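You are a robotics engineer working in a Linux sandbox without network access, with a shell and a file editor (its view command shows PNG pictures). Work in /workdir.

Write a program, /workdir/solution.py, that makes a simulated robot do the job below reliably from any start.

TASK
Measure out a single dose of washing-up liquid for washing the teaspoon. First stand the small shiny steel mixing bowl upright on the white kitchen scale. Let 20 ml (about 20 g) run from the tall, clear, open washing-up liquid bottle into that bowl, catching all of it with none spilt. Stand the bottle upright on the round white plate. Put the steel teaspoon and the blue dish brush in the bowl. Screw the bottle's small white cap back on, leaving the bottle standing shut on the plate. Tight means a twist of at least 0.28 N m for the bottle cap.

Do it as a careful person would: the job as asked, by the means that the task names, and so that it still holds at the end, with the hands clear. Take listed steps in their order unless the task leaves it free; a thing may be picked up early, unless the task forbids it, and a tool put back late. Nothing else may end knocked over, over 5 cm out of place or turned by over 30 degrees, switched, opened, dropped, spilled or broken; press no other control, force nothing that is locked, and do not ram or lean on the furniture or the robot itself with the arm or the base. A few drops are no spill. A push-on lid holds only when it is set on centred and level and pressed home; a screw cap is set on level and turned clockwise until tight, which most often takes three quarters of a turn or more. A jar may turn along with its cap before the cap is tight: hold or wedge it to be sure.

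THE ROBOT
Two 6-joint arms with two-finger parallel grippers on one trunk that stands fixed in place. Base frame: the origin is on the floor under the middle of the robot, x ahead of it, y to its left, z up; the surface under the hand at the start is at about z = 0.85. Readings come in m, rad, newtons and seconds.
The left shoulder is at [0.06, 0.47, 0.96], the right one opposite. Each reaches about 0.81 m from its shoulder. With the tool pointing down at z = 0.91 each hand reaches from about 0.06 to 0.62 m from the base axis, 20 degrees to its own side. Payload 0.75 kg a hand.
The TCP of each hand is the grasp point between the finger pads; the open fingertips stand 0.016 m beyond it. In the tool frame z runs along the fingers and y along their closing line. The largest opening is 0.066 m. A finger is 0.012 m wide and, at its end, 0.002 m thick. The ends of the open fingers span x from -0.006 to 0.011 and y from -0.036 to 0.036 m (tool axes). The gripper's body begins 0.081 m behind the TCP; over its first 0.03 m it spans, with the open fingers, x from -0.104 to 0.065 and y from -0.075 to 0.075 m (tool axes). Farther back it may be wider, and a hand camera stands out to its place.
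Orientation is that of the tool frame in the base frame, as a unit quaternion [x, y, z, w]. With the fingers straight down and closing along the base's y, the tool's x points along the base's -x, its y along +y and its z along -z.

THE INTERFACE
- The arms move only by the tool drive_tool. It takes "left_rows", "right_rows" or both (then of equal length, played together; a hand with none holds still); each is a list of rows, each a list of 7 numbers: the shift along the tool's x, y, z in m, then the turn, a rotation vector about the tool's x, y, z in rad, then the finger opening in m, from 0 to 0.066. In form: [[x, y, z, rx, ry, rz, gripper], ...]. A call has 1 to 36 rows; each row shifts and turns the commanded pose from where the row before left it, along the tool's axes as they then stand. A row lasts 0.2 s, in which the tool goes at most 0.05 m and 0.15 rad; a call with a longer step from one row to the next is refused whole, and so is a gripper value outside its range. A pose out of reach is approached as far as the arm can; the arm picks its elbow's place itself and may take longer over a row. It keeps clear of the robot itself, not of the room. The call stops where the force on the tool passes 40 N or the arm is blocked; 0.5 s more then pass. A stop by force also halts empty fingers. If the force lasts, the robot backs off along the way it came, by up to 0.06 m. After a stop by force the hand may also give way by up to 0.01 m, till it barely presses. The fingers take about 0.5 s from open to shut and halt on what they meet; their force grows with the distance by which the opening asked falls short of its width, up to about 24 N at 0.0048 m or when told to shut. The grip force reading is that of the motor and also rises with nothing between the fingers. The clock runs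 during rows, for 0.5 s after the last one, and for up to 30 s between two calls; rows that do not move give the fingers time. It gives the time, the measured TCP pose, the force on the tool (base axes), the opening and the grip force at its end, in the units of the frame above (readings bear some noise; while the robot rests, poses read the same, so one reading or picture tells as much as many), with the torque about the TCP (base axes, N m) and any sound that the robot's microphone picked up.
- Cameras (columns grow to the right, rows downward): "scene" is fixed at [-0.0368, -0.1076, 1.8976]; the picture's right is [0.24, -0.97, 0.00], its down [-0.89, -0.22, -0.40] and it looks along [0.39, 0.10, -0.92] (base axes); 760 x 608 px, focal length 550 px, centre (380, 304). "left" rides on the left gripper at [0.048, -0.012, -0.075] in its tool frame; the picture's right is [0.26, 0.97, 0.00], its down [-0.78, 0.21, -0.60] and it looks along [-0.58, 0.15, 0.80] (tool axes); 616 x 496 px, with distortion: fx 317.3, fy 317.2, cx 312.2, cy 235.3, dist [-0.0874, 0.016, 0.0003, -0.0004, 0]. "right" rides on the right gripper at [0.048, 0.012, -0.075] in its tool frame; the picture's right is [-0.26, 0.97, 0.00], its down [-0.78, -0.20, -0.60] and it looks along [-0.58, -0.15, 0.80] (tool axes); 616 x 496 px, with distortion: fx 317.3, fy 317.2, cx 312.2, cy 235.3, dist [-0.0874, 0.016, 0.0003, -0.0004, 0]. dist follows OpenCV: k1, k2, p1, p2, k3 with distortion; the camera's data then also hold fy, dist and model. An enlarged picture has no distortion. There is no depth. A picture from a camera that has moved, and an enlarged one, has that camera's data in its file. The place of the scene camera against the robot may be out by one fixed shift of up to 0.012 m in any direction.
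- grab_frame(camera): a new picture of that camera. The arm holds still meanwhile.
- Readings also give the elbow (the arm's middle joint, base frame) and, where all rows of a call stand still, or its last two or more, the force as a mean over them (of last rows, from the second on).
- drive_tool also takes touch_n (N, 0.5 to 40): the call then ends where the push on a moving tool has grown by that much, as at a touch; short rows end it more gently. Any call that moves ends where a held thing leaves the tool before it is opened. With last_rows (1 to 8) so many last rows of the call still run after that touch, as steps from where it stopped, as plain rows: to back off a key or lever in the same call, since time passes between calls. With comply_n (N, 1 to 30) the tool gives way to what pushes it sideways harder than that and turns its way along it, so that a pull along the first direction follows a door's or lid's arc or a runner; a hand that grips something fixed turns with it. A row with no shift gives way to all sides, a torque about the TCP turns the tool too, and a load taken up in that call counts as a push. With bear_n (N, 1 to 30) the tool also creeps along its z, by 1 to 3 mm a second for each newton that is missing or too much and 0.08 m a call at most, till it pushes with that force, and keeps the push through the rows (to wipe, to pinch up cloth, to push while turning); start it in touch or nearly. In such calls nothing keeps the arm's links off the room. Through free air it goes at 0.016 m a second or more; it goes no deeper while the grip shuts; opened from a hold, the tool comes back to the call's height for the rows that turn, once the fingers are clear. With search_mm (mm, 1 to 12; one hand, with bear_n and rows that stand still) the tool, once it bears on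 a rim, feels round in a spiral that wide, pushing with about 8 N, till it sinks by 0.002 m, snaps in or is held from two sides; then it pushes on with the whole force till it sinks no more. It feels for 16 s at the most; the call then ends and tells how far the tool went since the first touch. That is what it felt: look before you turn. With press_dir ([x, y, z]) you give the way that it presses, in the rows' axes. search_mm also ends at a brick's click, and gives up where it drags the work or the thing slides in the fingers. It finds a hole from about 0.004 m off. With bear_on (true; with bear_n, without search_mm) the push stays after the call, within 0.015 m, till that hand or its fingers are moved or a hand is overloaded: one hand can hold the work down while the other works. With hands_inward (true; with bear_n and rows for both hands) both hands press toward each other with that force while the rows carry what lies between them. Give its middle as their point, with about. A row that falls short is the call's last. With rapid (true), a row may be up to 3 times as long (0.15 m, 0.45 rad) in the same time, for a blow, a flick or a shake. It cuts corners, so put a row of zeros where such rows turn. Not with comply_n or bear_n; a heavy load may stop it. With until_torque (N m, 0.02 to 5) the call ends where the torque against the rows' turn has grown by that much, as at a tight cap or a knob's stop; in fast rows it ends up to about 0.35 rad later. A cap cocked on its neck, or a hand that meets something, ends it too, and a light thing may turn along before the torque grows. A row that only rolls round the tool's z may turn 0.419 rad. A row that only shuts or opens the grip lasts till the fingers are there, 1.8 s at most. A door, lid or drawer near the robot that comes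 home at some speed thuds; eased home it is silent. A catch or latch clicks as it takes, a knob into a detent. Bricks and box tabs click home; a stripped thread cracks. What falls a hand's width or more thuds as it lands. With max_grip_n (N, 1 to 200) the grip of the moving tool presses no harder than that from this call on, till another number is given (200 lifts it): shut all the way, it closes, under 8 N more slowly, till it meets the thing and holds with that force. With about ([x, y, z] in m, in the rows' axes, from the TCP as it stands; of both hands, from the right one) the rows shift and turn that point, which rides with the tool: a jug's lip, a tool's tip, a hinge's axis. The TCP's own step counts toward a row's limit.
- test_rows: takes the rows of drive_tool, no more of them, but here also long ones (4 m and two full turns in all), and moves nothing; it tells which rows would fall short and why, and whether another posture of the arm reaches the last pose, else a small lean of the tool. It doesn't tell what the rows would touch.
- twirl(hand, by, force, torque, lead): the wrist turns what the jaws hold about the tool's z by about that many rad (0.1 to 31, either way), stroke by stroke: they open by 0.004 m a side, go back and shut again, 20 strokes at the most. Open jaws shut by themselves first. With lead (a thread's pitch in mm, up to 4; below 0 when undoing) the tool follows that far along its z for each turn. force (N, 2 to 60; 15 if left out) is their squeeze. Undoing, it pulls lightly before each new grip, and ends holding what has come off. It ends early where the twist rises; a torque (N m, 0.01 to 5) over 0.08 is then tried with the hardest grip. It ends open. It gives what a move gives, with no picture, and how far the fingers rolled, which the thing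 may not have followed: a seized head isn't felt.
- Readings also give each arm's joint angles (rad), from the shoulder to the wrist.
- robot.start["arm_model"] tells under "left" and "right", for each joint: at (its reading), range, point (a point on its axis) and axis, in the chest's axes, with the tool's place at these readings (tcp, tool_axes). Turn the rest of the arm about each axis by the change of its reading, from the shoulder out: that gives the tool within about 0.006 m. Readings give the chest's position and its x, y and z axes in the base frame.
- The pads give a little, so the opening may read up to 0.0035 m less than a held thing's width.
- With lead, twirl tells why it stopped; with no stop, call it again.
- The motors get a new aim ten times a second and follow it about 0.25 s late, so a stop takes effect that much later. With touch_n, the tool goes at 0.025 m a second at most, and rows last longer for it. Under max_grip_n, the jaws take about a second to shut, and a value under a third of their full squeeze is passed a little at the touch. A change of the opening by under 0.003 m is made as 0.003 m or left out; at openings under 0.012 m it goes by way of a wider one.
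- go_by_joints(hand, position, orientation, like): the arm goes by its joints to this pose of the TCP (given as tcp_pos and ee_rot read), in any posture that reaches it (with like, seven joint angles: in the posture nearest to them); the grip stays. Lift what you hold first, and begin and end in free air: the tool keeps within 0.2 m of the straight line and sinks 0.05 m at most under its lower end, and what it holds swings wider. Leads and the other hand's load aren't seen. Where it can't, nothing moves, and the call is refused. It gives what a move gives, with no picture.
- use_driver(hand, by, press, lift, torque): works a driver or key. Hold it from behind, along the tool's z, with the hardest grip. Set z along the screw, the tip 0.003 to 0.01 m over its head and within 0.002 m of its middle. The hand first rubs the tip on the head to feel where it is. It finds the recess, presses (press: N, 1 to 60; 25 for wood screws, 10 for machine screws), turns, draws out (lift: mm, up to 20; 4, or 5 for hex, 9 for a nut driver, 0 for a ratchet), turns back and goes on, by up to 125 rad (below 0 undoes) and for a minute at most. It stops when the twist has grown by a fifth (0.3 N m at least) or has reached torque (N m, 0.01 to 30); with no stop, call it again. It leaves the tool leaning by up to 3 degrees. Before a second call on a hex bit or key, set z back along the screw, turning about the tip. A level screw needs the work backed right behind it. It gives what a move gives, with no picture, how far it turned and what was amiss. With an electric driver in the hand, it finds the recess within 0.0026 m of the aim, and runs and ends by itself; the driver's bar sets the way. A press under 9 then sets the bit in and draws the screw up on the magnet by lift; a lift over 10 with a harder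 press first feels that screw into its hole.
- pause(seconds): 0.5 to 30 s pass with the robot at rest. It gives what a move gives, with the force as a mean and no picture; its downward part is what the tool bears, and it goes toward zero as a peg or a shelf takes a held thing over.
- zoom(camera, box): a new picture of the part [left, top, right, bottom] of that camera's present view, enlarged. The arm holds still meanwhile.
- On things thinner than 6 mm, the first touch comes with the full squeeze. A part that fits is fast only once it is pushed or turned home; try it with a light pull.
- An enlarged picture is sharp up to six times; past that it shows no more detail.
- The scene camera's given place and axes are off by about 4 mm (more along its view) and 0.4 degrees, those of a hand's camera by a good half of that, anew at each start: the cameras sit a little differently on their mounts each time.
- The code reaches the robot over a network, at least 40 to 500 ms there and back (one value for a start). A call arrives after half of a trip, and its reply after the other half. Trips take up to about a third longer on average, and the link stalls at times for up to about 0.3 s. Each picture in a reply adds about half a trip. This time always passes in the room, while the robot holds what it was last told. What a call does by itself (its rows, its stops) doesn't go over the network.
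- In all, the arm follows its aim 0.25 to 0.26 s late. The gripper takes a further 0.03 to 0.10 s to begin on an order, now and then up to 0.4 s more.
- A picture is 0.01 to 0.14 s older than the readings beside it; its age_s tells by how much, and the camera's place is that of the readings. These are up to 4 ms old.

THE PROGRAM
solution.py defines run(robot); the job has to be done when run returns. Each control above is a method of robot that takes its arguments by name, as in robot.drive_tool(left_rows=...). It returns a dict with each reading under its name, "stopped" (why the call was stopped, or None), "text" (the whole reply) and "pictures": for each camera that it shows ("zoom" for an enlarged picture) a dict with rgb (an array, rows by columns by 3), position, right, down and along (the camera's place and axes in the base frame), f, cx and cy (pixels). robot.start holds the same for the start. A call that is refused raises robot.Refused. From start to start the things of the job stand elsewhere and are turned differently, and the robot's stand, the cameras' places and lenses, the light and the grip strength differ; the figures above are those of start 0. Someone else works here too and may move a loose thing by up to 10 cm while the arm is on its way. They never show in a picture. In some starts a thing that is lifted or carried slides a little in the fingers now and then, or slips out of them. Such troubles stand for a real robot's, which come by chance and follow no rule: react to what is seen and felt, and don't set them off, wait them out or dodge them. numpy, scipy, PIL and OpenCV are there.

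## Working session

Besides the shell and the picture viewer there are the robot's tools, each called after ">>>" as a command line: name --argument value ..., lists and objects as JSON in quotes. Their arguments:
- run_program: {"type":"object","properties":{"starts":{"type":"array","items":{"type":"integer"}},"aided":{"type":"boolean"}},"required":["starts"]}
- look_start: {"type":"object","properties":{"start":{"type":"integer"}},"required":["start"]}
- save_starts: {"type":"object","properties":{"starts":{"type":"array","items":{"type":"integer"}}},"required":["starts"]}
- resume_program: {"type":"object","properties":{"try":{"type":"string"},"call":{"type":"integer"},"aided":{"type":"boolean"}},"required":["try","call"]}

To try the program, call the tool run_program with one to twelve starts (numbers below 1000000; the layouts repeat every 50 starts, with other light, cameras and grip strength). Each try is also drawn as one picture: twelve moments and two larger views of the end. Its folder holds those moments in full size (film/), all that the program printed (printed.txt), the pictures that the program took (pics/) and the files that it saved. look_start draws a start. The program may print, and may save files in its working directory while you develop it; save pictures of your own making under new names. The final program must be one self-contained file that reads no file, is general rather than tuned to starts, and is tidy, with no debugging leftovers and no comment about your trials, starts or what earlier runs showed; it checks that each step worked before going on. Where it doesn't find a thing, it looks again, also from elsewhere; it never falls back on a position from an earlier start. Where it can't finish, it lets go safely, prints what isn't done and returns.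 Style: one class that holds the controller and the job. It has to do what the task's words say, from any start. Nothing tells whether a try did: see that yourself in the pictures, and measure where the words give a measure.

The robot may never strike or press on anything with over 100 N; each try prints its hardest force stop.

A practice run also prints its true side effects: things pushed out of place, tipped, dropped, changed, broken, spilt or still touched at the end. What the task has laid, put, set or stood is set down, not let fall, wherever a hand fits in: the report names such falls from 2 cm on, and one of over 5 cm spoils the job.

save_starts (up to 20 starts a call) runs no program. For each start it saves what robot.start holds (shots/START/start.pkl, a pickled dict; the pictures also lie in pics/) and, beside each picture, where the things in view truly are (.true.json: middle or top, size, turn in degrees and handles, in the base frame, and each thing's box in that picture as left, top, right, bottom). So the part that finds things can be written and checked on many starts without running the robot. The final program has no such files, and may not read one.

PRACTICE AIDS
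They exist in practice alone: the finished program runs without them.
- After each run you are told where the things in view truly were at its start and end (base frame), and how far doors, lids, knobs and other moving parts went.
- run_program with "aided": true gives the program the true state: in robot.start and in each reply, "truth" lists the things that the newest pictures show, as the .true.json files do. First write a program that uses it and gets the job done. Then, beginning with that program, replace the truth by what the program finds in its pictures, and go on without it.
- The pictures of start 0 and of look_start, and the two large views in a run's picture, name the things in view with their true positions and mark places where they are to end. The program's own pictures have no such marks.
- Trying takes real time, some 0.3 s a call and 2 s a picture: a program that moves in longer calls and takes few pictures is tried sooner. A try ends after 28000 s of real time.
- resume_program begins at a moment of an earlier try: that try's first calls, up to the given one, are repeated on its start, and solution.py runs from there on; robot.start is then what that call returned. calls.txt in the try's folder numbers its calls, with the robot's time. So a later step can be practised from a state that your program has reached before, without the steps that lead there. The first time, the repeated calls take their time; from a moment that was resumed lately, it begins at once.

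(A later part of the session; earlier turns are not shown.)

```bash
cd /workdir && cat src/e_handling.py
```

```text
    # ------------------------------------------------------------------ taking and putting

    def tip_depth(self, axes, opening):
        """How far the lowest corner of the fingertips lies under the TCP."""
        corners = np.array([[x, side * (opening / 2 + 0.002), 0.016] for x in (-0.006, 0.011) for side in (-1, 1)])
        return -(corners @ axes[2]).min()

    def approach(self, hand, name, plans, touch=(), suits=None):
        """Bring the hand to the start of the best plan for a thing, and make sure of the thing's place. Gives the plan's poses."""
        cameras = ("scene", hand) if name == "bottle" or hand in self.held else (hand, "scene")
        for _ in range(4):
            planned = self.known(name)
            q, poses = self.choose(hand, plans(planned), (name, "counter", *touch), suits)
            self.travel(hand, q)
            seen = self.find(name, cameras)
            turned = self.wrap(seen[3] - planned[3], PERIODS[name])
            if name == "bottle" and abs(turned) < 0.55:  # Its outline hardly shows so small a turn.
                turned = 0
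            if self.apart(seen, planned) < 0.008 and abs(turned) < 0.12:
                self.note(name, np.r_[seen[:3], planned[3] + turned])
                if np.abs(self.joints(hand) - q).max() > 0.15:
                    self.travel(hand, q)
                turn = self.about_z(turned)
                return [(seen[:3] + turn @ (point - planned[:3]), turn @ axes) for point, axes in poses]
        raise RuntimeError(f"the {name} doesn't stay where it is seen")

    def approach_open(self, hand, name, grips, opening=OPEN, suits=None):
        self.grip[hand] = opening
        return self.approach(hand, name, grips, suits=suits)

    def check_grip(self, hand, name):
        """Make sure that a thing is between the fingers. The bottle tapers, so they close as it slides down."""
        if not GAPS[name][0] < self.gap(hand) < GAPS[name][1]:
            raise RuntimeError(f"the {name} isn't held")
        if name == "bottle" and self.gap(hand) < self.first_gap[hand] - 0.00065:
            raise RuntimeError("the bottle has slid in the fingers")

    def grasp(self, hand, name):
        self.fingers(hand, 0)
        self.first_gap[hand] = self.gap(hand)
        self.check_grip(hand, name)

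    def lift(self, hand, name, height):
        """Shut the fingers on a thing and raise it."""
        self.taken_at[name] = point, axes = self.pose(hand)
        self.grasp(hand, name)
        place, balls = self.found[name], np.array(BALLS[name])
        self.held[hand] = name, axes.T @ (place[:3] - point), axes.T @ self.about_z(place[3])
        self.load[hand] = np.c_[(self.spot(place, balls[:, :3]) - point) @ axes, balls[:, 3]]
        del self.obstacles[name]
        self.move(hand, (point + height * UP, axes), free=False)
        self.check_grip(hand, name)

    def holding_at(self, hand, point, yaw):
        """The tool's pose that has the held thing standing at a point, turned by yaw."""
        _, offset, turn = self.held[hand]
        axes = self.about_z(yaw) @ turn.T
        return point - axes @ offset, axes

    def part_with(self, hand):
        """Stop counting the held thing as part of the hand, and note where it is left."""
        name, offset, turn = self.held.pop(hand)
        point, axes = self.pose(hand)
        point, self.load[hand] = point + axes @ offset, np.zeros((0, 4))
        self.note(name, np.r_[point[:2], self.floor(name, point), self.bearing(axes @ turn[:, 0])])

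    def let_go(self, hand, wider, *shifts):
        """Open the fingers wider and take the hand away by the first of the shifts that is free, or else by the freest."""
        if hand in self.held:
            self.part_with(hand)
        self.fingers(hand, self.gap(hand) + wider)
        point, axes = self.pose(hand)
        paths = [path for path in (self.trace(hand, [(point + shift, axes)], step=0.012) for shift in shifts) if path]
        rooms = [self.clearances(hand, path, [*self.found, "counter"]).clip(None, 0.01).mean() for path in paths]
        if paths:
            self.follow(hand, paths[np.argmax(rooms - 0.001 * np.arange(len(paths)))], free=False)

    def put_back(self, hand):
        """Set the held thing down where it was taken. It may hang lower in the fingers than it did."""
        point, axes = self.taken_at[self.holds(hand)]
        options = [(-10 * above, [(point + above * UP, axes), (point, axes)]) for above in (0.075, 0.05)]
        q, ((over, _), _) = self.choose(hand, options, ["counter"])
        self.travel(hand, q)
        self.lower(hand, point, axes, over[2] - point[2], 0.004)

    def clear(self, hand):
        """After a mishap: put back or let go of what a hand holds, and take the hand away."""
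        if hand in self.held:
            self.fingers(hand, 0)
            if self.gap(hand) > 0.001:
                self.put_back(hand)
        if self.grip[hand] == 0 or self.clearance(hand, [self.joints(hand)]) < 0.02:
            back = -self.pose(hand)[1][:, 2]
            self.let_go(hand, 0.03, 0.085 * back, 0.045 * back, 0.06 * UP, 0.02 * UP)
        self.grip[hand] = OPEN
        self.park(hand)
```

```bash
cd /workdir && cat src/f_job.py
```

```text
    # ------------------------------------------------------------------ the steps of the job

    def survey(self):
        """Find the things and calibrate the cameras and the arms."""
        for hand in HANDS:
            self.park(hand)
        scale = self.find("scale")
        self.obstacles["rest"] = [(*self.spot(scale, [x, y, 0])[:2], radius, COUNTER + height) for x, y, radius, height in TAKEN]
        for name in ("bowl", "plate", "bottle"):
            self.find(name)
        self.draw_map()
        for hand in HANDS:
            self.calibrate(hand)
            self.park(hand)
        for name in ("scale", "bowl", "plate", "bottle", "brush", "spoon", "cap"):
            with contextlib.suppress(RuntimeError):
                self.find(name)

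    def bowl_on_scale(self):
        return self.apart(self.find("bowl"), self.found["scale"]) < 0.035

    def stand_bowl(self):
        """Take the bowl by its rim and stand it on the scale, unless it stands there."""
        def grips(bowl):
            toward = self.bearing(SHOULDER["left"] - bowl[:3])
            carried = self.about_z(self.bearing(SHOULDER["left"] - scale[:3]) - toward)
            for swing, lean, roll in itertools.product(np.arange(-60, 61, 15) * DEG, np.arange(-30, 31, 10) * DEG, (-90 * DEG, 90 * DEG)):
                axes = self.tool(toward + swing + np.pi, 78 * DEG, roll) @ self.about_y(lean)
                rim = 0.099 * self.heading(toward + swing) + 0.09 * UP
                stretch = np.linalg.norm(scale[:3] + 0.05 * UP + carried @ (rim - HAND * axes[:, 2]) - SHOULDER["left"])
                yield (0.3 * abs(swing) + 0.5 * abs(lean) + 20 * max(stretch - 0.57, 0),
                       [(bowl[:3] + rim - 0.06 * axes[:, 2], axes), (bowl[:3] + rim, axes)])

        def settings():
            for aside, yaw in itertools.product((0, 0.008, 0.016), np.arange(-60, 61, 10) * DEG):
                point, axes = self.holding_at("left", self.spot(scale, [0, aside, PAN_HEIGHT]), self.found["bowl"][3] + yaw)
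                yield 25 * aside + 0.2 * abs(yaw), [(point + 0.035 * UP, axes), (point, axes)]

        if self.bowl_on_scale():
            return
        scale = self.find("scale")
        self.move("left", *self.approach_open("left", "bowl", grips, 0.05), within=0.002)
        self.lift("left", "bowl", 0.055)
        over, (point, axes) = self.choose("left", settings(), ["scale"], from_here=True)[1]
        self.move("left", over, step=0.015)
        self.check_grip("left", "bowl")
        self.lower("left", point, axes, 0.018, 0.001)
        self.let_go("left", 0.035, -0.06 * axes[:, 2])
        self.park("left")
        if not self.bowl_on_scale():
            raise RuntimeError("the bowl isn't on the scale")

    def approach_bowl(self, hand, plans, touch=()):
        poses = self.approach(hand, "bowl", plans, touch)
        if self.found["bowl"][2] == COUNTER:
            raise RuntimeError("the bowl has left the scale")
        return poses

    def work_place(self):
        """The nearest place for the plate at which the left hand reaches the bottle and the right one its neck."""
        plate, scale = self.found["plate"][:3], self.found["scale"]
        places = plate + np.array([[x, y, 0] for x in np.arange(-0.2, 0.051, 0.005) for y in np.arange(-0.1, 0.3, 0.005)])
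        left, right = (np.linalg.norm((places - SHOULDER[hand])[:, :2], axis=1) for hand in HANDS)
        faults = (left - 0.785).clip(0) + (right - 0.4).clip(0) + (scale[0] + FRONT_EDGE + 0.05 - places[:, 0]).clip(0)
        for name in set(self.found) & set(self.obstacles) - {"plate"}:
            if self.apart(self.found[name], plate) > 0.06:
                posts = np.array(self.obstacles[name])
                room = (np.linalg.norm(places[:, None, :2] - posts[:, :2], axis=2) - posts[:, 2]).min(1)
                faults += 2 * (PLATE_RADIUS + 0.01 - room).clip(0)
        return places[np.argmin(np.linalg.norm(places - plate, axis=1) + 10 * faults)]

    def slide_plate(self, target):
        """Push the plate, with the bottle on it, to a place with the two fingertips of the right hand."""
        def pushes(plate):
            toward = self.bearing(target - plate[:3])
            for pitch, roll in itertools.product((90, 82, 75, 68, 60, 52), (0, np.pi)):
                axes = self.tool(toward, pitch * DEG, roll)
                behind = (0.006 + self.tip_depth(axes, OPEN)) * UP - (0.102 + 0.01 * np.cos(pitch * DEG)) * self.heading(toward)
                start = plate[:3] + behind - 0.015 * self.heading(toward)
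                yield 0.02 * (90 - pitch), [(start + 0.05 * UP, axes), (start, axes), (plate[:3] + behind, axes)]

        *way_down, (point, axes) = self.approach_open("right", "plate", pushes)
        way = target - self.found["plate"][:3]
        if self.plate_home is None:
            self.plate_home = self.found["plate"][:3]
        self.move("right", *way_down, within=0.003)
        self.move("right", (point + way, axes), step=0.005, free=False)
        for name in ("plate", "bottle") if self.found["bottle"][2] > COUNTER else ("plate",):
            self.note(name, self.found[name] + [*way, 0])
        back = -0.02 * self.heading(self.bearing(way))
        self.move("right", (point + way + back, axes), (point + way + back + 0.05 * UP, axes))
        self.park("right")

    def drag_plate(self, target):
        """Draw the empty plate to a place with the two fingertips of the right hand in its well."""
        def grips(plate):
            toward = self.bearing(target - plate[:3])
            point = plate[:3] + 0.04 * self.heading(toward) + (PLATE_FLOOR + 0.018) * UP
            for roll in (0, np.pi):
                axes = self.tool(toward, np.pi / 2, roll)
                yield 0, [(point + 0.058 * UP, axes), (point, axes)]

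        _, (point, axes) = self.approach_open("right", "plate", grips)
        way = target - self.found["plate"][:3]
        if self.plate_home is None:
            self.plate_home = self.found["plate"][:3]
        self.lower("right", point, axes, 0.012, 0.01)
        way += 0.012 * self.heading(self.bearing(way))
        self.move("right", (point - 0.008 * UP, axes), (point - 0.008 * UP + way, axes), step=0.005, free=False)
        self.note("plate", np.r_[target, 0])
        self.move("right", (point + 0.06 * UP + way, axes), free=False)
        self.park("right")

    def bring_plate_near(self):
        """Slide the plate to where both hands reach a bottle on it, if it stands too far off."""
        for _ in range(3):
            if self.apart(self.find("plate"), self.work_place()) < 0.016:
                break
            (self.slide_plate if self.found["bottle"][2] > COUNTER else self.drag_plate)(self.work_place())

    def return_plate(self):
        """Slide the plate back to where it stood."""
        for _ in range(3):
            if self.plate_home is None or self.apart(self.find("plate"), self.plate_home) < 0.025:
                return
            self.find("bottle")
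            self.slide_plate(self.plate_home)
        raise RuntimeError("the plate isn't back in its place")

    def cap_grips(self, cap, pitches=(90,)):
        toward = self.bearing(cap[:3] - SHOULDER["right"])
        for pitch, swing in itertools.product(pitches, np.array([0, -20, 20, -45, 45, -90, 90]) * DEG):
            axes = self.tool(toward + swing, pitch * DEG)
            point = cap[:3] + (0.005 + self.tip_depth(axes, 0.033)) * UP
            point -= (point[2] - cap[2] - 0.014) * np.tan((90 - pitch) * DEG) * self.heading(toward + swing)
            yield 0.02 * (90 - pitch) + 0.2 * abs(swing), [(point + 0.055 * UP, axes), (point, axes)]

    def handy(self, point):
        """Whether the right hand can take the cap from above at a point while the bottle stands on the plate."""
        plate, shoulder = self.found["plate"][:3], SHOULDER["right"]
        swing = self.wrap(self.bearing(point - shoulder) - self.bearing(plate - shoulder))
        return 0.3 < self.apart(point, shoulder) < 0.54 and swing < -0.33 and self.apart(point, plate) > 0.145

    def lay_cap_ready(self):
        """Move the cap to the nearest handy place."""
        def settings():
            cap, scale = self.found["cap"], self.found["scale"]
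            for x, y in itertools.product(np.arange(FRONT_EDGE + 0.06, FREE_DEPTH, 0.02), np.arange(-0.85, -0.25, 0.02)):
                target = self.spot(scale, [x, y, 0])
                if self.handy(target) and all(self.apart(target, post) > post[2] + 0.08 for post in self.obstacles["rest"]):
                    swing = self.bearing(target - SHOULDER["right"]) - self.bearing(cap[:3] - SHOULDER["right"])
                    point, axes = self.holding_at("right", target, cap[3] + swing)
                    yield 5 * self.apart(target, cap), [(point + 0.05 * UP, axes), (point, axes)]

        self.move("right", *self.approach_open("right", "cap", lambda cap: self.cap_grips(cap, (90, 80, 70, 60, 50))), within=0.0015)
        self.lift("right", "cap", 0.05)
        over, (point, axes) = self.choose("right", settings(), ["counter"], from_here=True)[1]
        self.move("right", over, step=0.02)
        self.check_grip("right", "cap")
        self.lower("right", point, axes, 0.014, 0.003)
        self.let_go("right", 0.035, 0.055 * UP)
        self.find("cap", ("right", "scene"))
        self.park("right")

    def prepare(self):
        """Make room for the work with two hands before the bottle stands in the way."""
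        self.bring_plate_near()
        if not self.handy(self.known("cap")[:3]):
            self.lay_cap_ready()

    @staticmethod
    def wrist_up(q):
        """Whether the wrist is bent the way that leaves its roll free for pouring."""
        return q[4] < 0

    def body_grips(self, bottle):
        for azimuth, height in itertools.product(bottle[3] + np.array([0, np.pi]), (0.15, 0.165)):
            axes = self.tool(azimuth, 0)
            point = bottle[:3] + height * UP + 0.004 * axes[:, 2]
            yield 20 * (height - 0.15), [(point - 0.095 * axes[:, 2], axes), (point, axes), (point + 0.06 * UP, axes)]

    def turn_bottle(self, yaw):
        """Turn the standing bottle toward having its length along yaw. Its neck is oval and falls in line with the fingers."""
        def grips(bottle):
            neck, angle = bottle[:3] + (BOTTLE_HEIGHT - 0.009) * UP, self.wrap(yaw - bottle[3], np.pi)
            for end, askew, short, pitch in itertools.product((0, np.pi), *np.radians([(0, 20, 40, 55), (0, 10, 25, 45), (0, 10, 20, 30)])):
                first, last = (self.tool(bottle[3] + end + np.sign(angle) * turn, pitch) for turn in (askew, abs(angle) - short))
                if askew <= abs(angle) - short > 0.2:
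                    yield (0.6 * askew + 3 * short + pitch,
                           [(neck - 0.07 * first[:, 2], first), (neck, first), (neck, last), (neck - 0.07 * last[:, 2], last)])

        ready, first, last, clear = self.approach_open("right", "bottle", grips, suits=self.wrist_up)
        self.move("right", ready, first, within=0.003)
        self.grasp("right", "neck")
        self.move("right", last, step=0.006, free=False)
        self.note("bottle", np.r_[self.found["bottle"][:3], self.bearing(last[1][:, 2])])
        self.let_go("right", OPEN, clear[0] - last[0])
        self.park("right")

    def take_bottle(self):
        """Take the bottle across its narrow side, having turned it first if that can't be reached."""
        for _ in range(3):
            bottle = self.find("bottle")
            if self.can("right", self.body_grips(bottle), ["bottle"], self.wrist_up):
                break
            self.turn_bottle(self.bearing(bottle[:3] - SHOULDER["right"]))
        self.move("right", *self.approach_open("right", "bottle", self.body_grips, suits=self.wrist_up)[:2], within=0.002)
        self.lift("right", "bottle", 0.06)

    def watch_scale(self):
        """Point the left hand's camera at the display."""
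        def stations():
            for side in (38, 25, 50, 10):
                toward = self.found["scale"][3] - side * DEG
                point = self.spot(self.found["scale"], DISPLAY) - 0.164 * self.heading(toward) + 0.16 * UP
                yield 0.01 * abs(side - 38), [(point, self.tool(toward, 80 * DEG))]

        self.grip["left"] = OPEN
        self.travel("left", self.choose("left", stations())[0])
        return self.grab("left")

    def pour(self, view, tilt):
        """Dip the tilted bottle again and again, as far as gives a few grams each time, until the scale shows the dose."""
        level, weight = self.joints("right")[5] + tilt, self.weigh(view)
        tilt, running = tilt + 12 * DEG, False
        while weight < self.empty_weight + DOSE and tilt < 117 * DEG:
            self.check_grip("right", "bottle")
            dip, rest = (np.r_[self.joints("right")[:5], level - angle] for angle in (tilt, tilt - 7 * DEG))
            self.follow("right", self.sweep(self.joints("right"), dip, 0.09) + [dip] * 2 + [rest] * 4, free=False)
            gained = self.weigh(view, None if running else weight) - weight
            if gained < -5:
                raise RuntimeError("the bowl has left the scale")
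            weight += gained
            flow = max(gained, 0) + (3 if gained > 0 and not running else 0)
            wanted = np.clip((self.empty_weight + DOSE - weight) / 2.2, 1, 3.5)
            tilt += DEG * (0.6 * (wanted ** 0.67 - flow ** 0.67) + 0.04 * gained)
            running |= gained > 0

    def dose(self):
        """Tip the bottle over the bowl while the left hand's camera reads the scale."""
        def pourings(bowl):
            length = BOTTLE_HEIGHT - self.held["right"][1][0]
            for azimuth in np.arange(-10, 61, 5) * DEG:
                point = bowl[:3] - (length + 0.025) * self.heading(azimuth + np.pi / 2) + 0.185 * UP
                poses = [(point + 0.01 * UP, self.tool(azimuth, 0))] + [(point, self.tool(azimuth, 0, -tilt * DEG)) for tilt in (70, 118)]
                yield abs(azimuth - 15 * DEG), poses

        self.stand_bowl()
        self.take_bottle()
        upright, tipped, _ = self.approach_bowl("right", pourings)
        view = self.watch_scale()
        if self.empty_weight is None:
            self.empty_weight = self.weigh(view)
        self.move("right", tipped, step=0.02, within=0.003)
        try:
            self.pour(view, 70 * DEG)
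        finally:
            self.move("right", tipped, step=0.02, free=False)
            self.ask("pause", seconds=1.5)
            self.move("right", upright, step=0.02, free=False)
        weight = self.weigh(view)
        self.park("left")
        if weight < self.empty_weight + DOSE - 1:
            raise RuntimeError(f"only {weight - self.empty_weight} g ran from the bottle")
        self.weight = weight

    def bottle_on_plate(self):
        return self.apart(self.find("plate"), self.find("bottle")) < 0.03

    def stand_bottle(self):
        """Stand the bottle in the middle of the plate, its length toward the left arm as far as that goes."""
        def settings(plate):
            wanted = self.bearing(plate[:3] - SHOULDER["left"])
            for yaw in np.arange(-180, 180, 5) * DEG:
                point, axes = self.holding_at("right", plate[:3] + PLATE_FLOOR * UP, yaw)
                yield 2 * abs(self.wrap(yaw - wanted, np.pi)), [(point + 0.065 * UP, axes), (point, axes)]

        if "right" not in self.held:
            if self.bottle_on_plate():
                return
            self.take_bottle()
        _, (point, axes) = self.approach("right", "plate", settings)
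        self.check_grip("right", "bottle")
        self.lower("right", point, axes, 0.038, 0.016)
        self.let_go("right", OPEN, -0.085 * axes[:, 2], 0.17 * UP)
        self.park("right")
        if not self.bottle_on_plate():
            raise RuntimeError("the bottle isn't on the plate")

    def layings(self, bowl):
        """Ways to lay what the left hand holds in the bowl; the deeper it lies, the better."""
        _, offset, turn = self.held["left"]
        balls, count = self.gripper("left"), len(self.load["left"])
        draws = np.random.default_rng(0).uniform([-np.pi, -0.3, -1, -0.08, -0.03], [np.pi, 0.8, 1, 0.04, 0.03], (40000, 5))
        axes = Rotation.from_euler("ZYX", draws[:, :3]).as_matrix() @ turn.T
        points = Rotation.from_euler("z", draws[:, :1]).apply(np.c_[draws[:, 3:], 0 * draws[:, 0]]) - axes @ offset
        middles = points[:, None] + balls[:, :3] @ axes.transpose(0, 2, 1)
        across, wall = np.linalg.norm(middles[..., :2], axis=2), np.linspace(0, 0.15, 300)
        needs, gaps = [], np.abs(wall[:, None] - wall)
        for k, radius in enumerate(balls[:, 3] + np.where(np.arange(len(balls)) < count + 2, 0.006, 0.009)):
            rests = (np.interp(wall, *BOWL_INSIDE) + np.sqrt((radius ** 2 - gaps ** 2).clip(0))) * (gaps < radius)
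            needs.append(np.interp(across[:, k], wall, rests.max(1)) - middles[:, k, 2])
        points[:, 2] += np.max(needs, axis=0)
        costs = 60 * (2 * np.max(needs, axis=0) - np.max(needs[:count], axis=0) + middles[:, :count, 2].mean(1))
        points += bowl[:3]
        good = (across[:, count - 1] < 0.09) & ((across[:, :count] < BOWL_RADIUS) | (middles[:, :count, 0] > 0.02)).all(1)
        good &= np.linalg.norm(points + 0.05 * UP - HAND * axes[:, :, 2] - SHOULDER["left"], axis=1) < 0.615
        for k in np.nonzero(good)[0]:
            back = 0.05 * UP - 0.03 * self.heading(self.bearing(bowl[:3] - SHOULDER["left"]))
            yield costs[k], [(points[k] + back + 0.03 * UP, axes[k]), (points[k] + 0.015 * UP, axes[k]), (points[k], axes[k])]

    def bowl_has_gained(self):
        """Whether the scale shows that something has come into the bowl since it was last read."""
        before, self.weight = self.weight, self.weigh(self.watch_scale())
        self.park("left")
        return self.weight > before + 4

    def put_in_bowl(self, name, along, above, slant, opening):
        """Take the spoon or the brush by its handle and lay it in the bowl."""
        def grips(thing):
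            for end, lean, cant, inward in itertools.product((0, np.pi), np.arange(-30, 31, 10) * DEG, np.arange(-24, 25, 6) * DEG, (0, 0.014, 0.028)):
                axes = self.tool(thing[3] + end, np.pi / 2 - lean) @ self.turn([cant, 0, 0])
                tips = self.spot(thing, [along + inward, 0, 0.008])
                point = self.at_height(tips - 0.008 * axes[:, 2] - 0.002 * axes[:, 0], COUNTER + above + self.tip_depth(axes, opening))
                cost = abs(lean * np.cos(end) - slant) + 4 * abs(cant) + 1.5 * (end == 0) + 90 * inward
                yield cost, [(point + 0.055 * UP, axes), (point, axes)]

        if self.weight is None:
            raise RuntimeError("the dose has to come first")
        if name in self.taken_at:
            self.stand_bowl()
            if self.bowl_has_gained():
                return
        self.find(name)
        ready, (point, axes) = self.approach_open("left", name, grips)
        self.grip["left"] = opening
        self.move("left", ready, (point + 0.014 * UP, axes))
        self.lower("left", point, axes, 0.012, 0.012 if above == 0 else 0.001)
        self.lift("left", name, 0.06)
        poses = self.approach_bowl("left", self.layings, ["scale", "spoon"])
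        self.check_grip("left", name)
        self.move("left", *poses[:2], step=0.01, within=0.003)
        self.move("left", poses[2], step=0.005, free=False)
        self.check_grip("left", name)
        balls = self.body("left", self.joints("left"))[:len(self.load["left"])]
        self.part_with("left")
        self.obstacles[name] = np.c_[balls[:, :2], balls[:, 3] + 0.03, balls[:, 2] + balls[:, 3] + 0.01]
        self.fingers("left", self.gap("left") + 0.016)
        self.move("left", *poses[1::-1], free=False)
        if not self.bowl_has_gained():
            raise RuntimeError(f"the {name} isn't in the bowl")

    def put_spoon_in(self):
        self.put_in_bowl("spoon", along=-0.04, above=0, slant=30 * DEG, opening=0.025)

    def put_brush_in(self):
        self.put_in_bowl("brush", along=-0.01, above=0.007, slant=-20 * DEG, opening=0.045)

    def face_bottle(self):
        """Have the bottle's length point to the left arm."""
        for turns_left in (2, 1, 0):
            bottle = self.find("bottle")
            wanted = self.bearing(bottle[:3] - SHOULDER["left"])
            if not turns_left or abs(self.wrap(bottle[3] - wanted, np.pi)) < 24 * DEG:
                return
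            self.turn_bottle(wanted)

    def steady_bottle(self):
        """Hold the standing bottle with the left hand, and bear on it a little, or the arm would creep up with it."""
        def grips(bottle):
            toward = self.bearing(bottle[:3] - SHOULDER["left"])
            askew = self.wrap(bottle[3] - toward, np.pi)
            for share, short in itertools.product((1, 0.75, 0.5, 0.25), (0, 0.005, 0.01, 0.015)):
                axes = self.tool(toward + share * askew, 0)
                point = bottle[:3] + 0.125 * UP - short * axes[:, 2]
                yield 3 * (1 - share) * abs(askew) + 30 * short, [(point - 0.085 * axes[:, 2], axes), (point, axes)]

        self.move("left", *self.approach_open("left", "bottle", grips, suits=lambda q: abs(q[3]) < 1.7), step=0.008, within=0.0015)
        self.grasp("left", "bottle")
        point, axes = self.pose("left")
        self.move("left", (point - 0.004 * UP, axes), free=False)

    def top_of_bottle(self):
        """Roughly where the mouth of the held bottle is. The bottle leans as it is shifted, so its top moves most."""
        standing = self.found["bottle"]
        fit, held = self.locate("bottle", self.cameras["scene"], standing)
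        return standing[:3] + BOTTLE_HEIGHT * UP + (1.35 * (held - standing)[:3] if fit + EXPECTED > CERTAIN["bottle"] else 0)

    def over_neck(self):
        """The axes of the right tool at the start of a stroke."""
        return self.tool(self.bearing(self.found["bottle"][:3] - SHOULDER["right"]), np.pi / 2, -2.85)

    def set_cap_on(self):
        """Fetch the cap and let it down over the neck."""
        mouth, axes = self.top_of_bottle(), self.over_neck()
        self.move("right", *self.approach_open("right", "cap", self.cap_grips), within=0.001)
        self.lift("right", "cap", 0.05)
        beside = mouth + 0.018 * UP - axes @ (self.held["right"][1] + [0.03, 0, 0])
        self.travel("right", self.choose("right", [(0, [(beside, axes)])], ["bottle"])[0])
        for _ in range(3):
            self.check_grip("right", "cap")
            self.held["right"] = "cap", self.find_held_cap(), axes.T
            mouth = self.find_mouth(mouth, axes)
            point = self.holding_at("right", mouth, 0)[0]
            self.move("right", (point + 0.014 * UP, axes), step=0.01)
            borne = self.lower("right", point, axes, 0.006, CAP_DEPTH + 0.013, within=0.001)
            if self.pose("right")[0][2] > point[2] - 0.6 * CAP_DEPTH:
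                self.roll("right", 0, bear_n=8, search_mm=6)
            if borne and abs(point[2] - CAP_DEPTH - self.pose("right")[0][2]) < 0.4 * CAP_DEPTH:
                return self.part_with("right")
            self.move("right", (point + 0.018 * UP, axes), step=0.006, free=False)
        raise RuntimeError("the cap doesn't go over the neck")

    def regrip_cap(self):
        """Take the cap on the neck in the middle of the fingers, with the wrist rolled back, and bear on it a little."""
        point, axes = self.found["cap"][:3] + 0.019 * UP, self.over_neck()
        if self.grip["right"] == 0:
            self.fall_in_step("right")
            self.fingers("right", self.gap("right") + 0.016)
            self.follow("right", self.sweep(self.joints("right"), np.r_[self.joints("right")[:5], -2.85], 0.14))
        else:
            self.travel("right", self.choose("right", [(0, [(point + 0.045 * UP, axes), (point, axes)])], ["bottle", "cap"])[0])
        self.move("right", (point, axes), within=0.001)
        self.grasp("right", "cap")
        self.move("right", (point - 0.006 * UP, axes), free=False)

    def tighten_cap(self):
        """Turn the cap clockwise, stroke by stroke, until the twist is well past tight or the fingers slip on it."""
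        readings, twists = [], np.zeros(1)
        for _ in range(3):
            self.regrip_cap()
            while self.joints("right")[5] < 2.7:
                self.roll("right", 0.07 if twists[-1] > 0.08 else 0.2)
                self.check_grip("right", "cap")
                readings.append(self.reading["right_ft_torque"][2])
                twists = readings - np.median(readings[:9])
                if twists[-1] > TIGHT + 0.2 or (twists.max() > TIGHT + 0.02 and twists.argmax() < len(twists) - 4):
                    return
        raise RuntimeError("the cap doesn't get tight")

    def shut_bottle(self):
        """Screw the cap on with the right hand while the left one keeps the bottle from turning."""
        if not (self.cap_tight and self.cap_on()):
            self.stand_bottle()
            self.bring_plate_near()
            if not self.cap_on() and not self.can("right", self.cap_grips(self.known("cap")), ["cap", "counter"]):
                self.lay_cap_ready()
            self.face_bottle()
            self.steady_bottle()
            if not self.cap_on() or self.find("cap")[2] == COUNTER:
                self.set_cap_on()
            self.tighten_cap()
            self.cap_tight, sideways = True, 0.05 * self.pose("right")[1][:, 0]
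            self.let_go("right", OPEN, 0.045 * UP, 0.02 * UP + sideways, 0.02 * UP - sideways)
            self.park("right")
            self.let_go("left", OPEN, -0.085 * self.pose("left")[1][:, 2])
            self.park("left")
        if not self.bottle_on_plate() or self.find("cap")[2] == COUNTER:
            raise RuntimeError("the bottle doesn't stand shut on the plate")

    # ------------------------------------------------------------------ the whole job

    def attempt(self, step):
        """Try a step up to four times, clearing the hands after each mishap. Gives the last mishap, or None."""
        for _ in range(4):
            try:
                return step()
            except (RuntimeError, self.robot.Refused) as trouble:
                mishap = str(trouble)
            for hand in 2 * HANDS[::-1]:
                with contextlib.suppress(RuntimeError, self.robot.Refused):
                    self.clear(hand)
        return mishap

    def do(self):
        """Do the steps in their order, and print those that couldn't be done."""
        mishap = self.attempt(self.survey)
        if mishap:
            print(f"Nothing is done: {mishap}.")
            return
        for step, words in ((self.stand_bowl, "stand the bowl on the scale"), (self.prepare, None),
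                            (self.dose, "dose the liquid"), (self.stand_bottle, "stand the bottle on the plate"),
                            (self.put_spoon_in, "put the spoon in the bowl"), (self.put_brush_in, "put the brush in the bowl"),
                            (self.shut_bottle, "screw the cap on"), (self.return_plate, "slide the plate back")):
            mishap = self.attempt(step)
            if mishap and words:
                print(f"Not done: {words}, as {mishap}.")
```

```bash
cd /workdir && cat src/b_motion.py
```

```text
    # ------------------------------------------------------------------ geometry

    @staticmethod
    def turn(vector):
        return Rotation.from_rotvec(vector).as_matrix()

    @staticmethod
    def turn_vector(matrix):
        return Rotation.from_matrix(matrix).as_rotvec()

    @staticmethod
    def about_y(angle):
        c, s = np.cos(angle), np.sin(angle)
        return np.array([[c, 0, s], [0, 1, 0], [-s, 0, c]])

    @staticmethod
    def about_z(angle):
        c, s = np.cos(angle), np.sin(angle)
        return np.array([[c, -s, 0], [s, c, 0], [0, 0, 1]])

    @staticmethod
    def heading(angle):
        return np.array([np.cos(angle), np.sin(angle), 0.0])

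    @staticmethod
    def bearing(vector):
        return np.arctan2(vector[1], vector[0])

    @staticmethod
    def wrap(angle, period=2 * np.pi):
        return (angle + period / 2) % period - period / 2

    @staticmethod
    def at_height(point, z):
        return np.array([point[0], point[1], z])

    @staticmethod
    def apart(a, b):
        return float(np.hypot(a[0] - b[0], a[1] - b[1]))

    def tool(self, azimuth, pitch, roll=0.0):
        """Tool axes with the fingers along the azimuth, pitched down; without roll the camera is underneath."""
        return self.about_z(azimuth) @ self.about_y(np.pi / 2 + pitch) @ self.about_z(roll)

    # ------------------------------------------------------------------ the arm's model

    def links(self, hand, q):
        """Elbow, wrist, TCP and tool axes at the joint angles q."""
        q = q * SIGN[hand]
        swing = self.about_z(q[0])
        elbow = SHOULDER[hand] + UPPER_ARM * swing @ self.about_y(q[1] + UPPER_BEND)[:, 2]
        axes = swing @ self.about_y(q[1] + q[2])
        wrist = elbow + FOREARM * axes[:, 2]
        axes = axes @ self.about_z(q[3]) @ self.about_y(q[4]) @ self.about_z(q[5])
        return elbow, wrist, wrist + HAND * axes[:, 2], axes

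    def forward(self, hand, q):
        return self.links(hand, q)[2:]

    def postures(self, hand, point, axes, margin=0.03):
        """The joint angles, at most two sets, that bring the tool to a pose."""
        wrist = point - HAND * axes[:, 2] - SHOULDER[hand]
        far = np.linalg.norm(wrist)
        if not 0.1 < far < UPPER_ARM + FOREARM - 0.0005:
            return []
        swing, slant = self.bearing(wrist), np.arccos(wrist[2] / far)
        upper = slant - np.arccos((UPPER_ARM ** 2 + far ** 2 - FOREARM ** 2) / (2 * UPPER_ARM * far)) - UPPER_BEND
        fore = slant + np.arccos((FOREARM ** 2 + far ** 2 - UPPER_ARM ** 2) / (2 * FOREARM * far))
        rest = (self.about_z(swing) @ self.about_y(fore)).T @ axes
        first, bend = np.arctan2(rest[1, 2], rest[0, 2]), np.arccos(np.clip(rest[2, 2], -1, 1))
        last = np.arctan2(rest[2, 1], -rest[2, 0])
        wrists = ((first, bend, last), (self.wrap(first + np.pi), -bend, self.wrap(last + np.pi)))
        both = [np.array([swing, upper, fore - upper, *angles]) * SIGN[hand] for angles in wrists]
        return [q for q in both if self.slack(hand, q) > margin]

    def slack(self, hand, q):
        """How far the nearest joint is from the end of its range."""
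        read = q - self.zeros(hand)
        return min((read - LOWEST).min(), (HIGHEST - read).min())

    def zeros(self, hand, errors=None):
        """What has to be added to the joint readings to give the true angles."""
        first = 6 + 12 * HANDS.index(hand)
        return (self.errors if errors is None else errors)[first:first + 6]

    def read_joints(self, hand):
        return np.array(self.reading[hand + "_joint angles"], float)[[0, 1, 3, 4, 5, 6]]

    def joints(self, hand):
        return self.read_joints(hand) + self.zeros(hand)

    def pose(self, hand):
        """Where the tool truly is."""
        point, axes = self.forward(hand, self.joints(hand))
        return point + self.reading[hand + "_tcp_pos"] - self.forward(hand, self.read_joints(hand))[0], axes

    def gap(self, hand):
        return self.reading[hand + "_finger_gap"]

    def holds(self, hand):
        return self.held[hand][0] if hand in self.held else None

    def play(self, hand, q):
        """How far each joint stays off its command when it was last moved upward (row 0) or downward (row 1)."""
        elbow, wrist, point, _ = self.links(hand, q)
        outward = self.heading(q[0] * SIGN[hand][0])
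        torque = outward @ (8.1 * elbow + 9.2 * wrist + 3.1 * point - 20.4 * SHOULDER[hand])
        usual = [[-2, 1.6 * torque - 6.5, -3, -3.6, -5, -4], [3, 4.2 * torque + 15, 14, 3.9, 5, 4]]
        return np.array(usual) / 1000 + self.trim[hand]

    # ------------------------------------------------------------------ paths

    def trace(self, hand, poses, q=None, step=0.02, turn=0.1):
        """Joint angles, one set a row, along straight lines through the poses; None if the arm can't follow."""
        q = self.joints(hand) if q is None else q
        start, path = self.forward(hand, q), []
        for point, axes in poses:
            twist = self.turn_vector(start[1].T @ axes)
            count = int(max(np.linalg.norm(point - start[0]) / step, np.linalg.norm(twist) / turn)) + 1
            for share in np.arange(1, count + 1) / count:
                choices = self.postures(hand, start[0] + share * (point - start[0]), start[1] @ self.turn(share * twist), 0.01)
                if not choices:
                    return None
                nearest = min(choices, key=lambda choice: np.abs(choice - q).max())
                if np.abs(nearest - q).max() > 0.9:
                    return None
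                path += self.sweep(q, nearest, 0.2)
                q = nearest
            start = point, axes
        return path

    @staticmethod
    def sweep(start, end, step=0.1):
        """Joint angles, one set a row, along a straight line in joint space."""
        count = int(np.abs((end - start) / step).max()) + 1
        return [start + (end - start) * (k + 1) / count for k in range(count)]

    def gripper(self, hand):
        """Balls (x, y, z, radius) in the tool frame that fill what is held, the fingertips and the rest of the hand."""
        half = max(self.grip[hand], 0.01) / 2
        fingers = [[0.002, side * (half + out), z, radius] for out, z, radius in
                   ((0.002, 0.01, 0.007), (0.008, -0.02, 0.012), (0.016, -0.05, 0.018)) for side in (-1, 1)]
        return np.vstack([self.load[hand], fingers, HOUSING])

    def body(self, hand, q):
        """Balls that fill the gripper and the forearm at the joint angles q."""
        elbow, wrist, point, axes = self.links(hand, q)
        balls = self.gripper(hand)
        balls[:, :3] = point + balls[:, :3] @ axes.T
        return np.vstack([balls, np.c_[np.linspace(wrist, elbow, 6), np.full(6, 0.04)]])

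    def clearances(self, hand, path, touch=()):
        """At each posture of a path, the room between the arm and the counter, the things and the other arm.

        The fingertips and what they hold may touch the things named."""
        balls = np.array([self.body(hand, q) for q in path])
        x, y, z, radius = np.moveaxis(balls, -1, 0)
        rooms = {"counter": z - COUNTER, "ceiling": HEADROOM - z}
        for name, posts in self.obstacles.items():
            a, b, across, top = np.transpose(posts)[:, :, None, None]
            rooms[name] = np.sqrt((np.sqrt((x - a) ** 2 + (y - b) ** 2) - across).clip(0) ** 2 + (z - top).clip(0) ** 2).min(0)
        other = HANDS[1 - HANDS.index(hand)]
        for k, ball in enumerate(self.body(other, self.joints(other))):
            rooms[k] = np.linalg.norm(balls[..., :3] - ball[:3], axis=2) - ball[3] - 0.02
        for name in set(touch) & set(rooms):
            rooms[name][:, :2 + len(self.load[hand])] = np.inf
        return (np.min(list(rooms.values()), axis=0) - radius).min(1)

    def clearance(self, hand, path, touch=()):
        return self.clearances(hand, path, touch).min()

    def spills(self, hand, path):
        """Whether a path tips the open bottle too far."""
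        return self.holds(hand) == "bottle" and any(self.forward(hand, q)[1][2] @ self.held[hand][2][:, 2] < 0.85 for q in path)

    def choose(self, hand, options, touch=(), suits=None, from_here=False):
        """The best of the options (cost, poses) that the arm can follow: the posture to begin in, and the poses."""
        here, best = self.joints(hand), (np.inf, None, None)
        for cost, poses in sorted(options, key=lambda option: option[0]):
            if cost >= best[0]:
                break
            for q in [here] if from_here else self.postures(hand, *poses[0]):
                path = self.trace(hand, poses, q, 0.03, 0.2) if suits is None or suits(q) else None
                if path is None:
                    continue
                room = self.clearance(hand, path, touch)
                slack, elbow = min(self.slack(hand, step) for step in path), min(step[2] for step in path)
                total = (cost + 60 * max(0.018 - room, 0) + 4 * max(0.15 - slack, 0) + 3 * max(0.85 - elbow, 0)
                         + (0.15 if hand in self.held else 0.03) * np.abs(q - here).max())
                if room > 0.002 and elbow > 0.4 and total < best[0]:
                    best = total, q, poses
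        if best[1] is None:
            raise RuntimeError(f"the {hand} arm has no way to do it")
        return best[1:]

    def can(self, hand, options, *more):
        """Whether the arm can follow one of the options."""
        try:
            return bool(self.choose(hand, options, *more))
        except RuntimeError:
            return False

    def waypoints(self, hand, start, goal, count):
        """Postures that a way between two postures might go through: withdrawn, raised and scattered ones."""
        nodes, chance = [], np.random.default_rng(count)
        for q in (start, goal):
            point, axes = self.forward(hand, q)
            inward = -self.heading(self.bearing(point - SHOULDER[hand]))
            for shift in (0.05 * UP, 0.1 * UP + 0.05 * inward, -0.05 * axes[:, 2], 0.03 * UP - 0.1 * axes[:, 2],
                          0.06 * UP + 0.14 * inward):
                nodes += (self.trace(hand, [(point + shift, axes)], q, 0.05) or [])[-1:]
        for share in chance.uniform(-0.2, 1.2, count).clip(0, 1):
            bend = chance.uniform([-0.7, -0.8, -0.9, -0.3, -0.5, 0], [0.7, 0.15, 0.5, 0.3, 0.5, 0])
            q = start + share * (goal - start) + chance.uniform(0.2, (count / 90) ** 0.4) * bend
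            if self.holds(hand) == "bottle":
                axes = self.tool(q[0] * SIGN[hand][0] + chance.normal(0, 0.7), 0)
                nodes += self.postures(hand, self.links(hand, q)[1] + HAND * axes[:, 2], axes)
            else:
                nodes.append(q)
        return nodes

    def route(self, hand, goal, count=90):
        """The shortest free path to a posture through a net of waypoints."""
        start = self.joints(hand)
        nodes = np.array([start, goal, *self.waypoints(hand, start, goal, count)])
        room = np.array([min(self.clearance(hand, [q]), 0.035) * (self.slack(hand, q) > 0) for q in nodes])
        room[2:][(room[2:] < max(min(0.03, *room[:2]), 0.003)) | (nodes[2:, 2] < min(0.85, *nodes[:2, 2]) - 0.1)] = -np.inf
        pace = np.array([0.06, 0.06, 0.07, 0.13, 0.12, 0.14]) * (0.7 if len(self.load[hand]) else 1)
        changes = np.abs(nodes[:, None] - nodes)
        cost = 3 + np.linalg.norm(changes / pace, axis=2)
        cost[np.isinf(room)] = cost[:, np.isinf(room)] = 0
        wrist_straightens = np.outer(nodes[:, 4], nodes[:, 4]) < 0.1 * changes[..., 4] + 0.01
        cost[wrist_straightens & (changes[..., 3] > 1.2 * changes[..., 4] + 0.05)] = 0
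        free = {}
        for _ in range(5 * count):
            before = dijkstra(cost, indices=0, return_predecessors=True)[1]
            if before[1] < 0:
                break
            way = [1]
            while way[0]:
                way.insert(0, before[way[0]])
            for a, b in zip(way, way[1:]):
                if (a, b) not in free:
                    path = self.sweep(nodes[a], nodes[b], pace)
                    ends = np.minimum(room[a] + 0.003 * np.arange(len(path)), room[b] + 0.003 * np.arange(len(path))[::-1])
                    if self.spills(hand, path) or (self.clearances(hand, path) < np.minimum(ends - 0.004, 0.03)).any():
                        cost[a, b] = cost[b, a] = 0
                        break
                    free[a, b] = path
            else:
                return [q for edge in zip(way, way[1:]) for q in free[edge]]
        if count > 300:
            raise RuntimeError(f"the {hand} arm has no free way")
        return self.route(hand, goal, 2 * count)

    # ------------------------------------------------------------------ moving

    def ask(self, control, **arguments):
        reply = getattr(self.robot, control)(**arguments)
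        self.reading.update(reply)
        return reply

    def rows(self, hand, start, end):
        """The rows that take the commanded pose from one set of joint angles to another."""
        (point, axes), (to_point, to_axes) = self.forward(hand, start), self.forward(hand, end)
        shift, twist = axes.T @ (to_point - point), self.turn_vector(axes.T @ to_axes)
        if np.linalg.norm(shift) < 0.049 and np.linalg.norm(twist) < 0.148:
            return [[*map(float, shift), *map(float, twist), float(self.grip[hand])]]
        return self.rows(hand, start, (start + end) / 2) + self.rows(hand, (start + end) / 2, end)

    def drive(self, hand, path, free=True, caution=1.0, after=None):
        """Follow a path of true joint angles, commanding past each joint's play. In free air, learn that play."""
        if not self.in_step[hand]:
            self.fall_in_step(hand)
        last = self.read_joints(hand) if after is None else after - self.zeros(hand)
        begin, behind, rows = last, last - self.command[hand], []
        moved = np.zeros(6)
        for q in path:
            aim = q - self.zeros(hand)
            change, play = aim - last, self.play(hand, q)
            behind = behind + (np.where(change > 0, *play) - behind) * caution * (1 - np.exp(-np.abs(change) / 0.002))
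            moved = np.where(change * moved >= 0, moved + change, change)
            command = np.clip(aim - behind, LOWEST + 0.002, HIGHEST - 0.002)
            rows += self.rows(hand, self.command[hand], command)
            self.command[hand], last = command, aim
        for first in range(0, len(rows), 36):
            stopped = self.ask("drive_tool", **{hand + "_rows": rows[first:first + 36]})["stopped"]
            if stopped:
                self.in_step[hand] = False
                return stopped
        if free:
            now = self.read_joints(hand)
            miss = now - self.command[hand] - np.where(moved > 0, *self.play(hand, path[-1]))
            for joint in np.nonzero((np.abs(moved) > 0.003) & (np.abs(now - begin) > 0.002))[0]:
                self.trim[hand][int(moved[joint] < 0), joint] += 0.6 * np.clip(miss[joint], -0.02, 0.02)
        return None

    def fall_in_step(self, hand):
        """After a stop the commanded pose is unknown: command one outright that leaves the arm where it is."""
        read = self.read_joints(hand)
        command = np.clip(read - self.play(hand, read).mean(0), LOWEST + 0.01, HIGHEST - 0.01)
        point, axes = self.forward(hand, command)
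        self.ask("go_by_joints", hand=hand, position=point.tolist(), like=np.insert(command, 2, 0).tolist(),
                 orientation=Rotation.from_matrix(axes).as_quat().tolist())
        self.command[hand], self.in_step[hand] = command, True

    def settle(self, hand, point, axes, within=0.0015):
        """Take out what is left of the tool's error, sparing the sticky shoulder where the other joints can do it."""
        def error(pose):
            return np.r_[point - pose[0], 0.12 * self.turn_vector(axes @ pose[1].T)]

        for _ in range(8):
            off = error(self.pose(hand))
            if np.linalg.norm(off[:3]) < within and np.linalg.norm(off[3:]) < 1.3 * within:
                return
            q = self.joints(hand)
            here = error(self.forward(hand, q))
            slopes = np.array([here - error(self.forward(hand, q + 1e-4 * joint)) for joint in np.eye(6)]).T / 1e-4
            effort = np.array([0.02, 0.03, 0.03, 0.02, 0.02, 0.02])
            change = np.linalg.solve(slopes.T @ slopes + np.diag(effort ** 2), slopes.T @ off)
            if abs(change[1]) < 0.005:
                effort[1] = 10
                change = np.linalg.solve(slopes.T @ slopes + np.diag(effort ** 2), slopes.T @ off)
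            if self.drive(hand, [q + change], caution=0.85):
                return

    def line(self, hand, poses, step):
        path = self.trace(hand, poses, step=step)
        if path is None:
            raise RuntimeError(f"the {hand} arm can't follow its line")
        return path

    def follow(self, hand, path, free=True, after=None):
        """Drive along a path, and tell whether that went in one go.

        A nearly straight arm reads its joints' friction as a great force, so there it goes on after a stop by force."""
        for stops in range(6):
            stopped = self.drive(hand, path, free, after=after)
            if not stopped:
                return stops == 0
            q = self.joints(hand)
            if "force" not in stopped or q[2] > 0.95:
                break
            nearest = np.abs(path - q).max(1).argmin()
            path, after = self.sweep(q, path[nearest], 0.02) + path[nearest + 1:], None
        raise RuntimeError(f"the {hand} arm was {stopped}")

    def move(self, hand, *poses, step=0.012, within=None, free=True):
        """Take the tool along straight lines through the poses."""
        self.follow(hand, self.line(hand, poses, step), free)
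        if within:
            self.settle(hand, *poses[-1], within)

    def lower(self, hand, point, axes, above, below, within=0.003):
        """Let the tool down in steps, from above a point to below it, until something bears it. Tells whether something does."""
        self.move(hand, (point + above * UP, axes), within=within)
        path, heights = [self.joints(hand)] + self.line(hand, [(point - below * UP, axes)], 0.003), []
        for last, q in zip(path, path[1:]):
            if not self.follow(hand, [q], False, last):
                heights = []
            heights.append(self.pose(hand)[0][2])
            if len(heights) > 2 and heights[-3] - heights[-1] < 0.0018:
                return True
        return False

    def roll(self, hand, angle, **options):
        """Turn the tool about its fingers from wherever it is commanded to be."""
        count = int(abs(angle) / 0.1) + 1
        self.in_step[hand] = False
        self.ask("drive_tool", **{hand + "_rows": [[0, 0, 0, 0, 0, angle / count, self.grip[hand]]] * count}, **options)

    def travel(self, hand, goal):
        """Take the arm to a posture through free air."""
        self.follow(hand, self.route(hand, goal))
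        if np.abs(self.joints(hand) - goal)[3:].max() > 0.3:
            self.in_step[hand] = False
            self.follow(hand, self.route(hand, goal))

    def fingers(self, hand, opening):
        self.grip[hand] = float(np.clip(opening, 0, OPEN))
        self.ask("drive_tool", **{hand + "_rows": [[0, 0, 0, 0, 0, 0, self.grip[hand]]] * 2})

    def park(self, hand):
        """Hold the hand beside its shoulder, out of the scene camera's way."""
        point = np.array([0.2, 0.63 * SIDE[hand], 1.16])
        goal = self.postures(hand, point, self.tool(0.85 * SIDE[hand], 90 * DEG))[0]
        if np.abs(self.joints(hand) - goal).max() > 0.15:
            self.travel(hand, goal)
```

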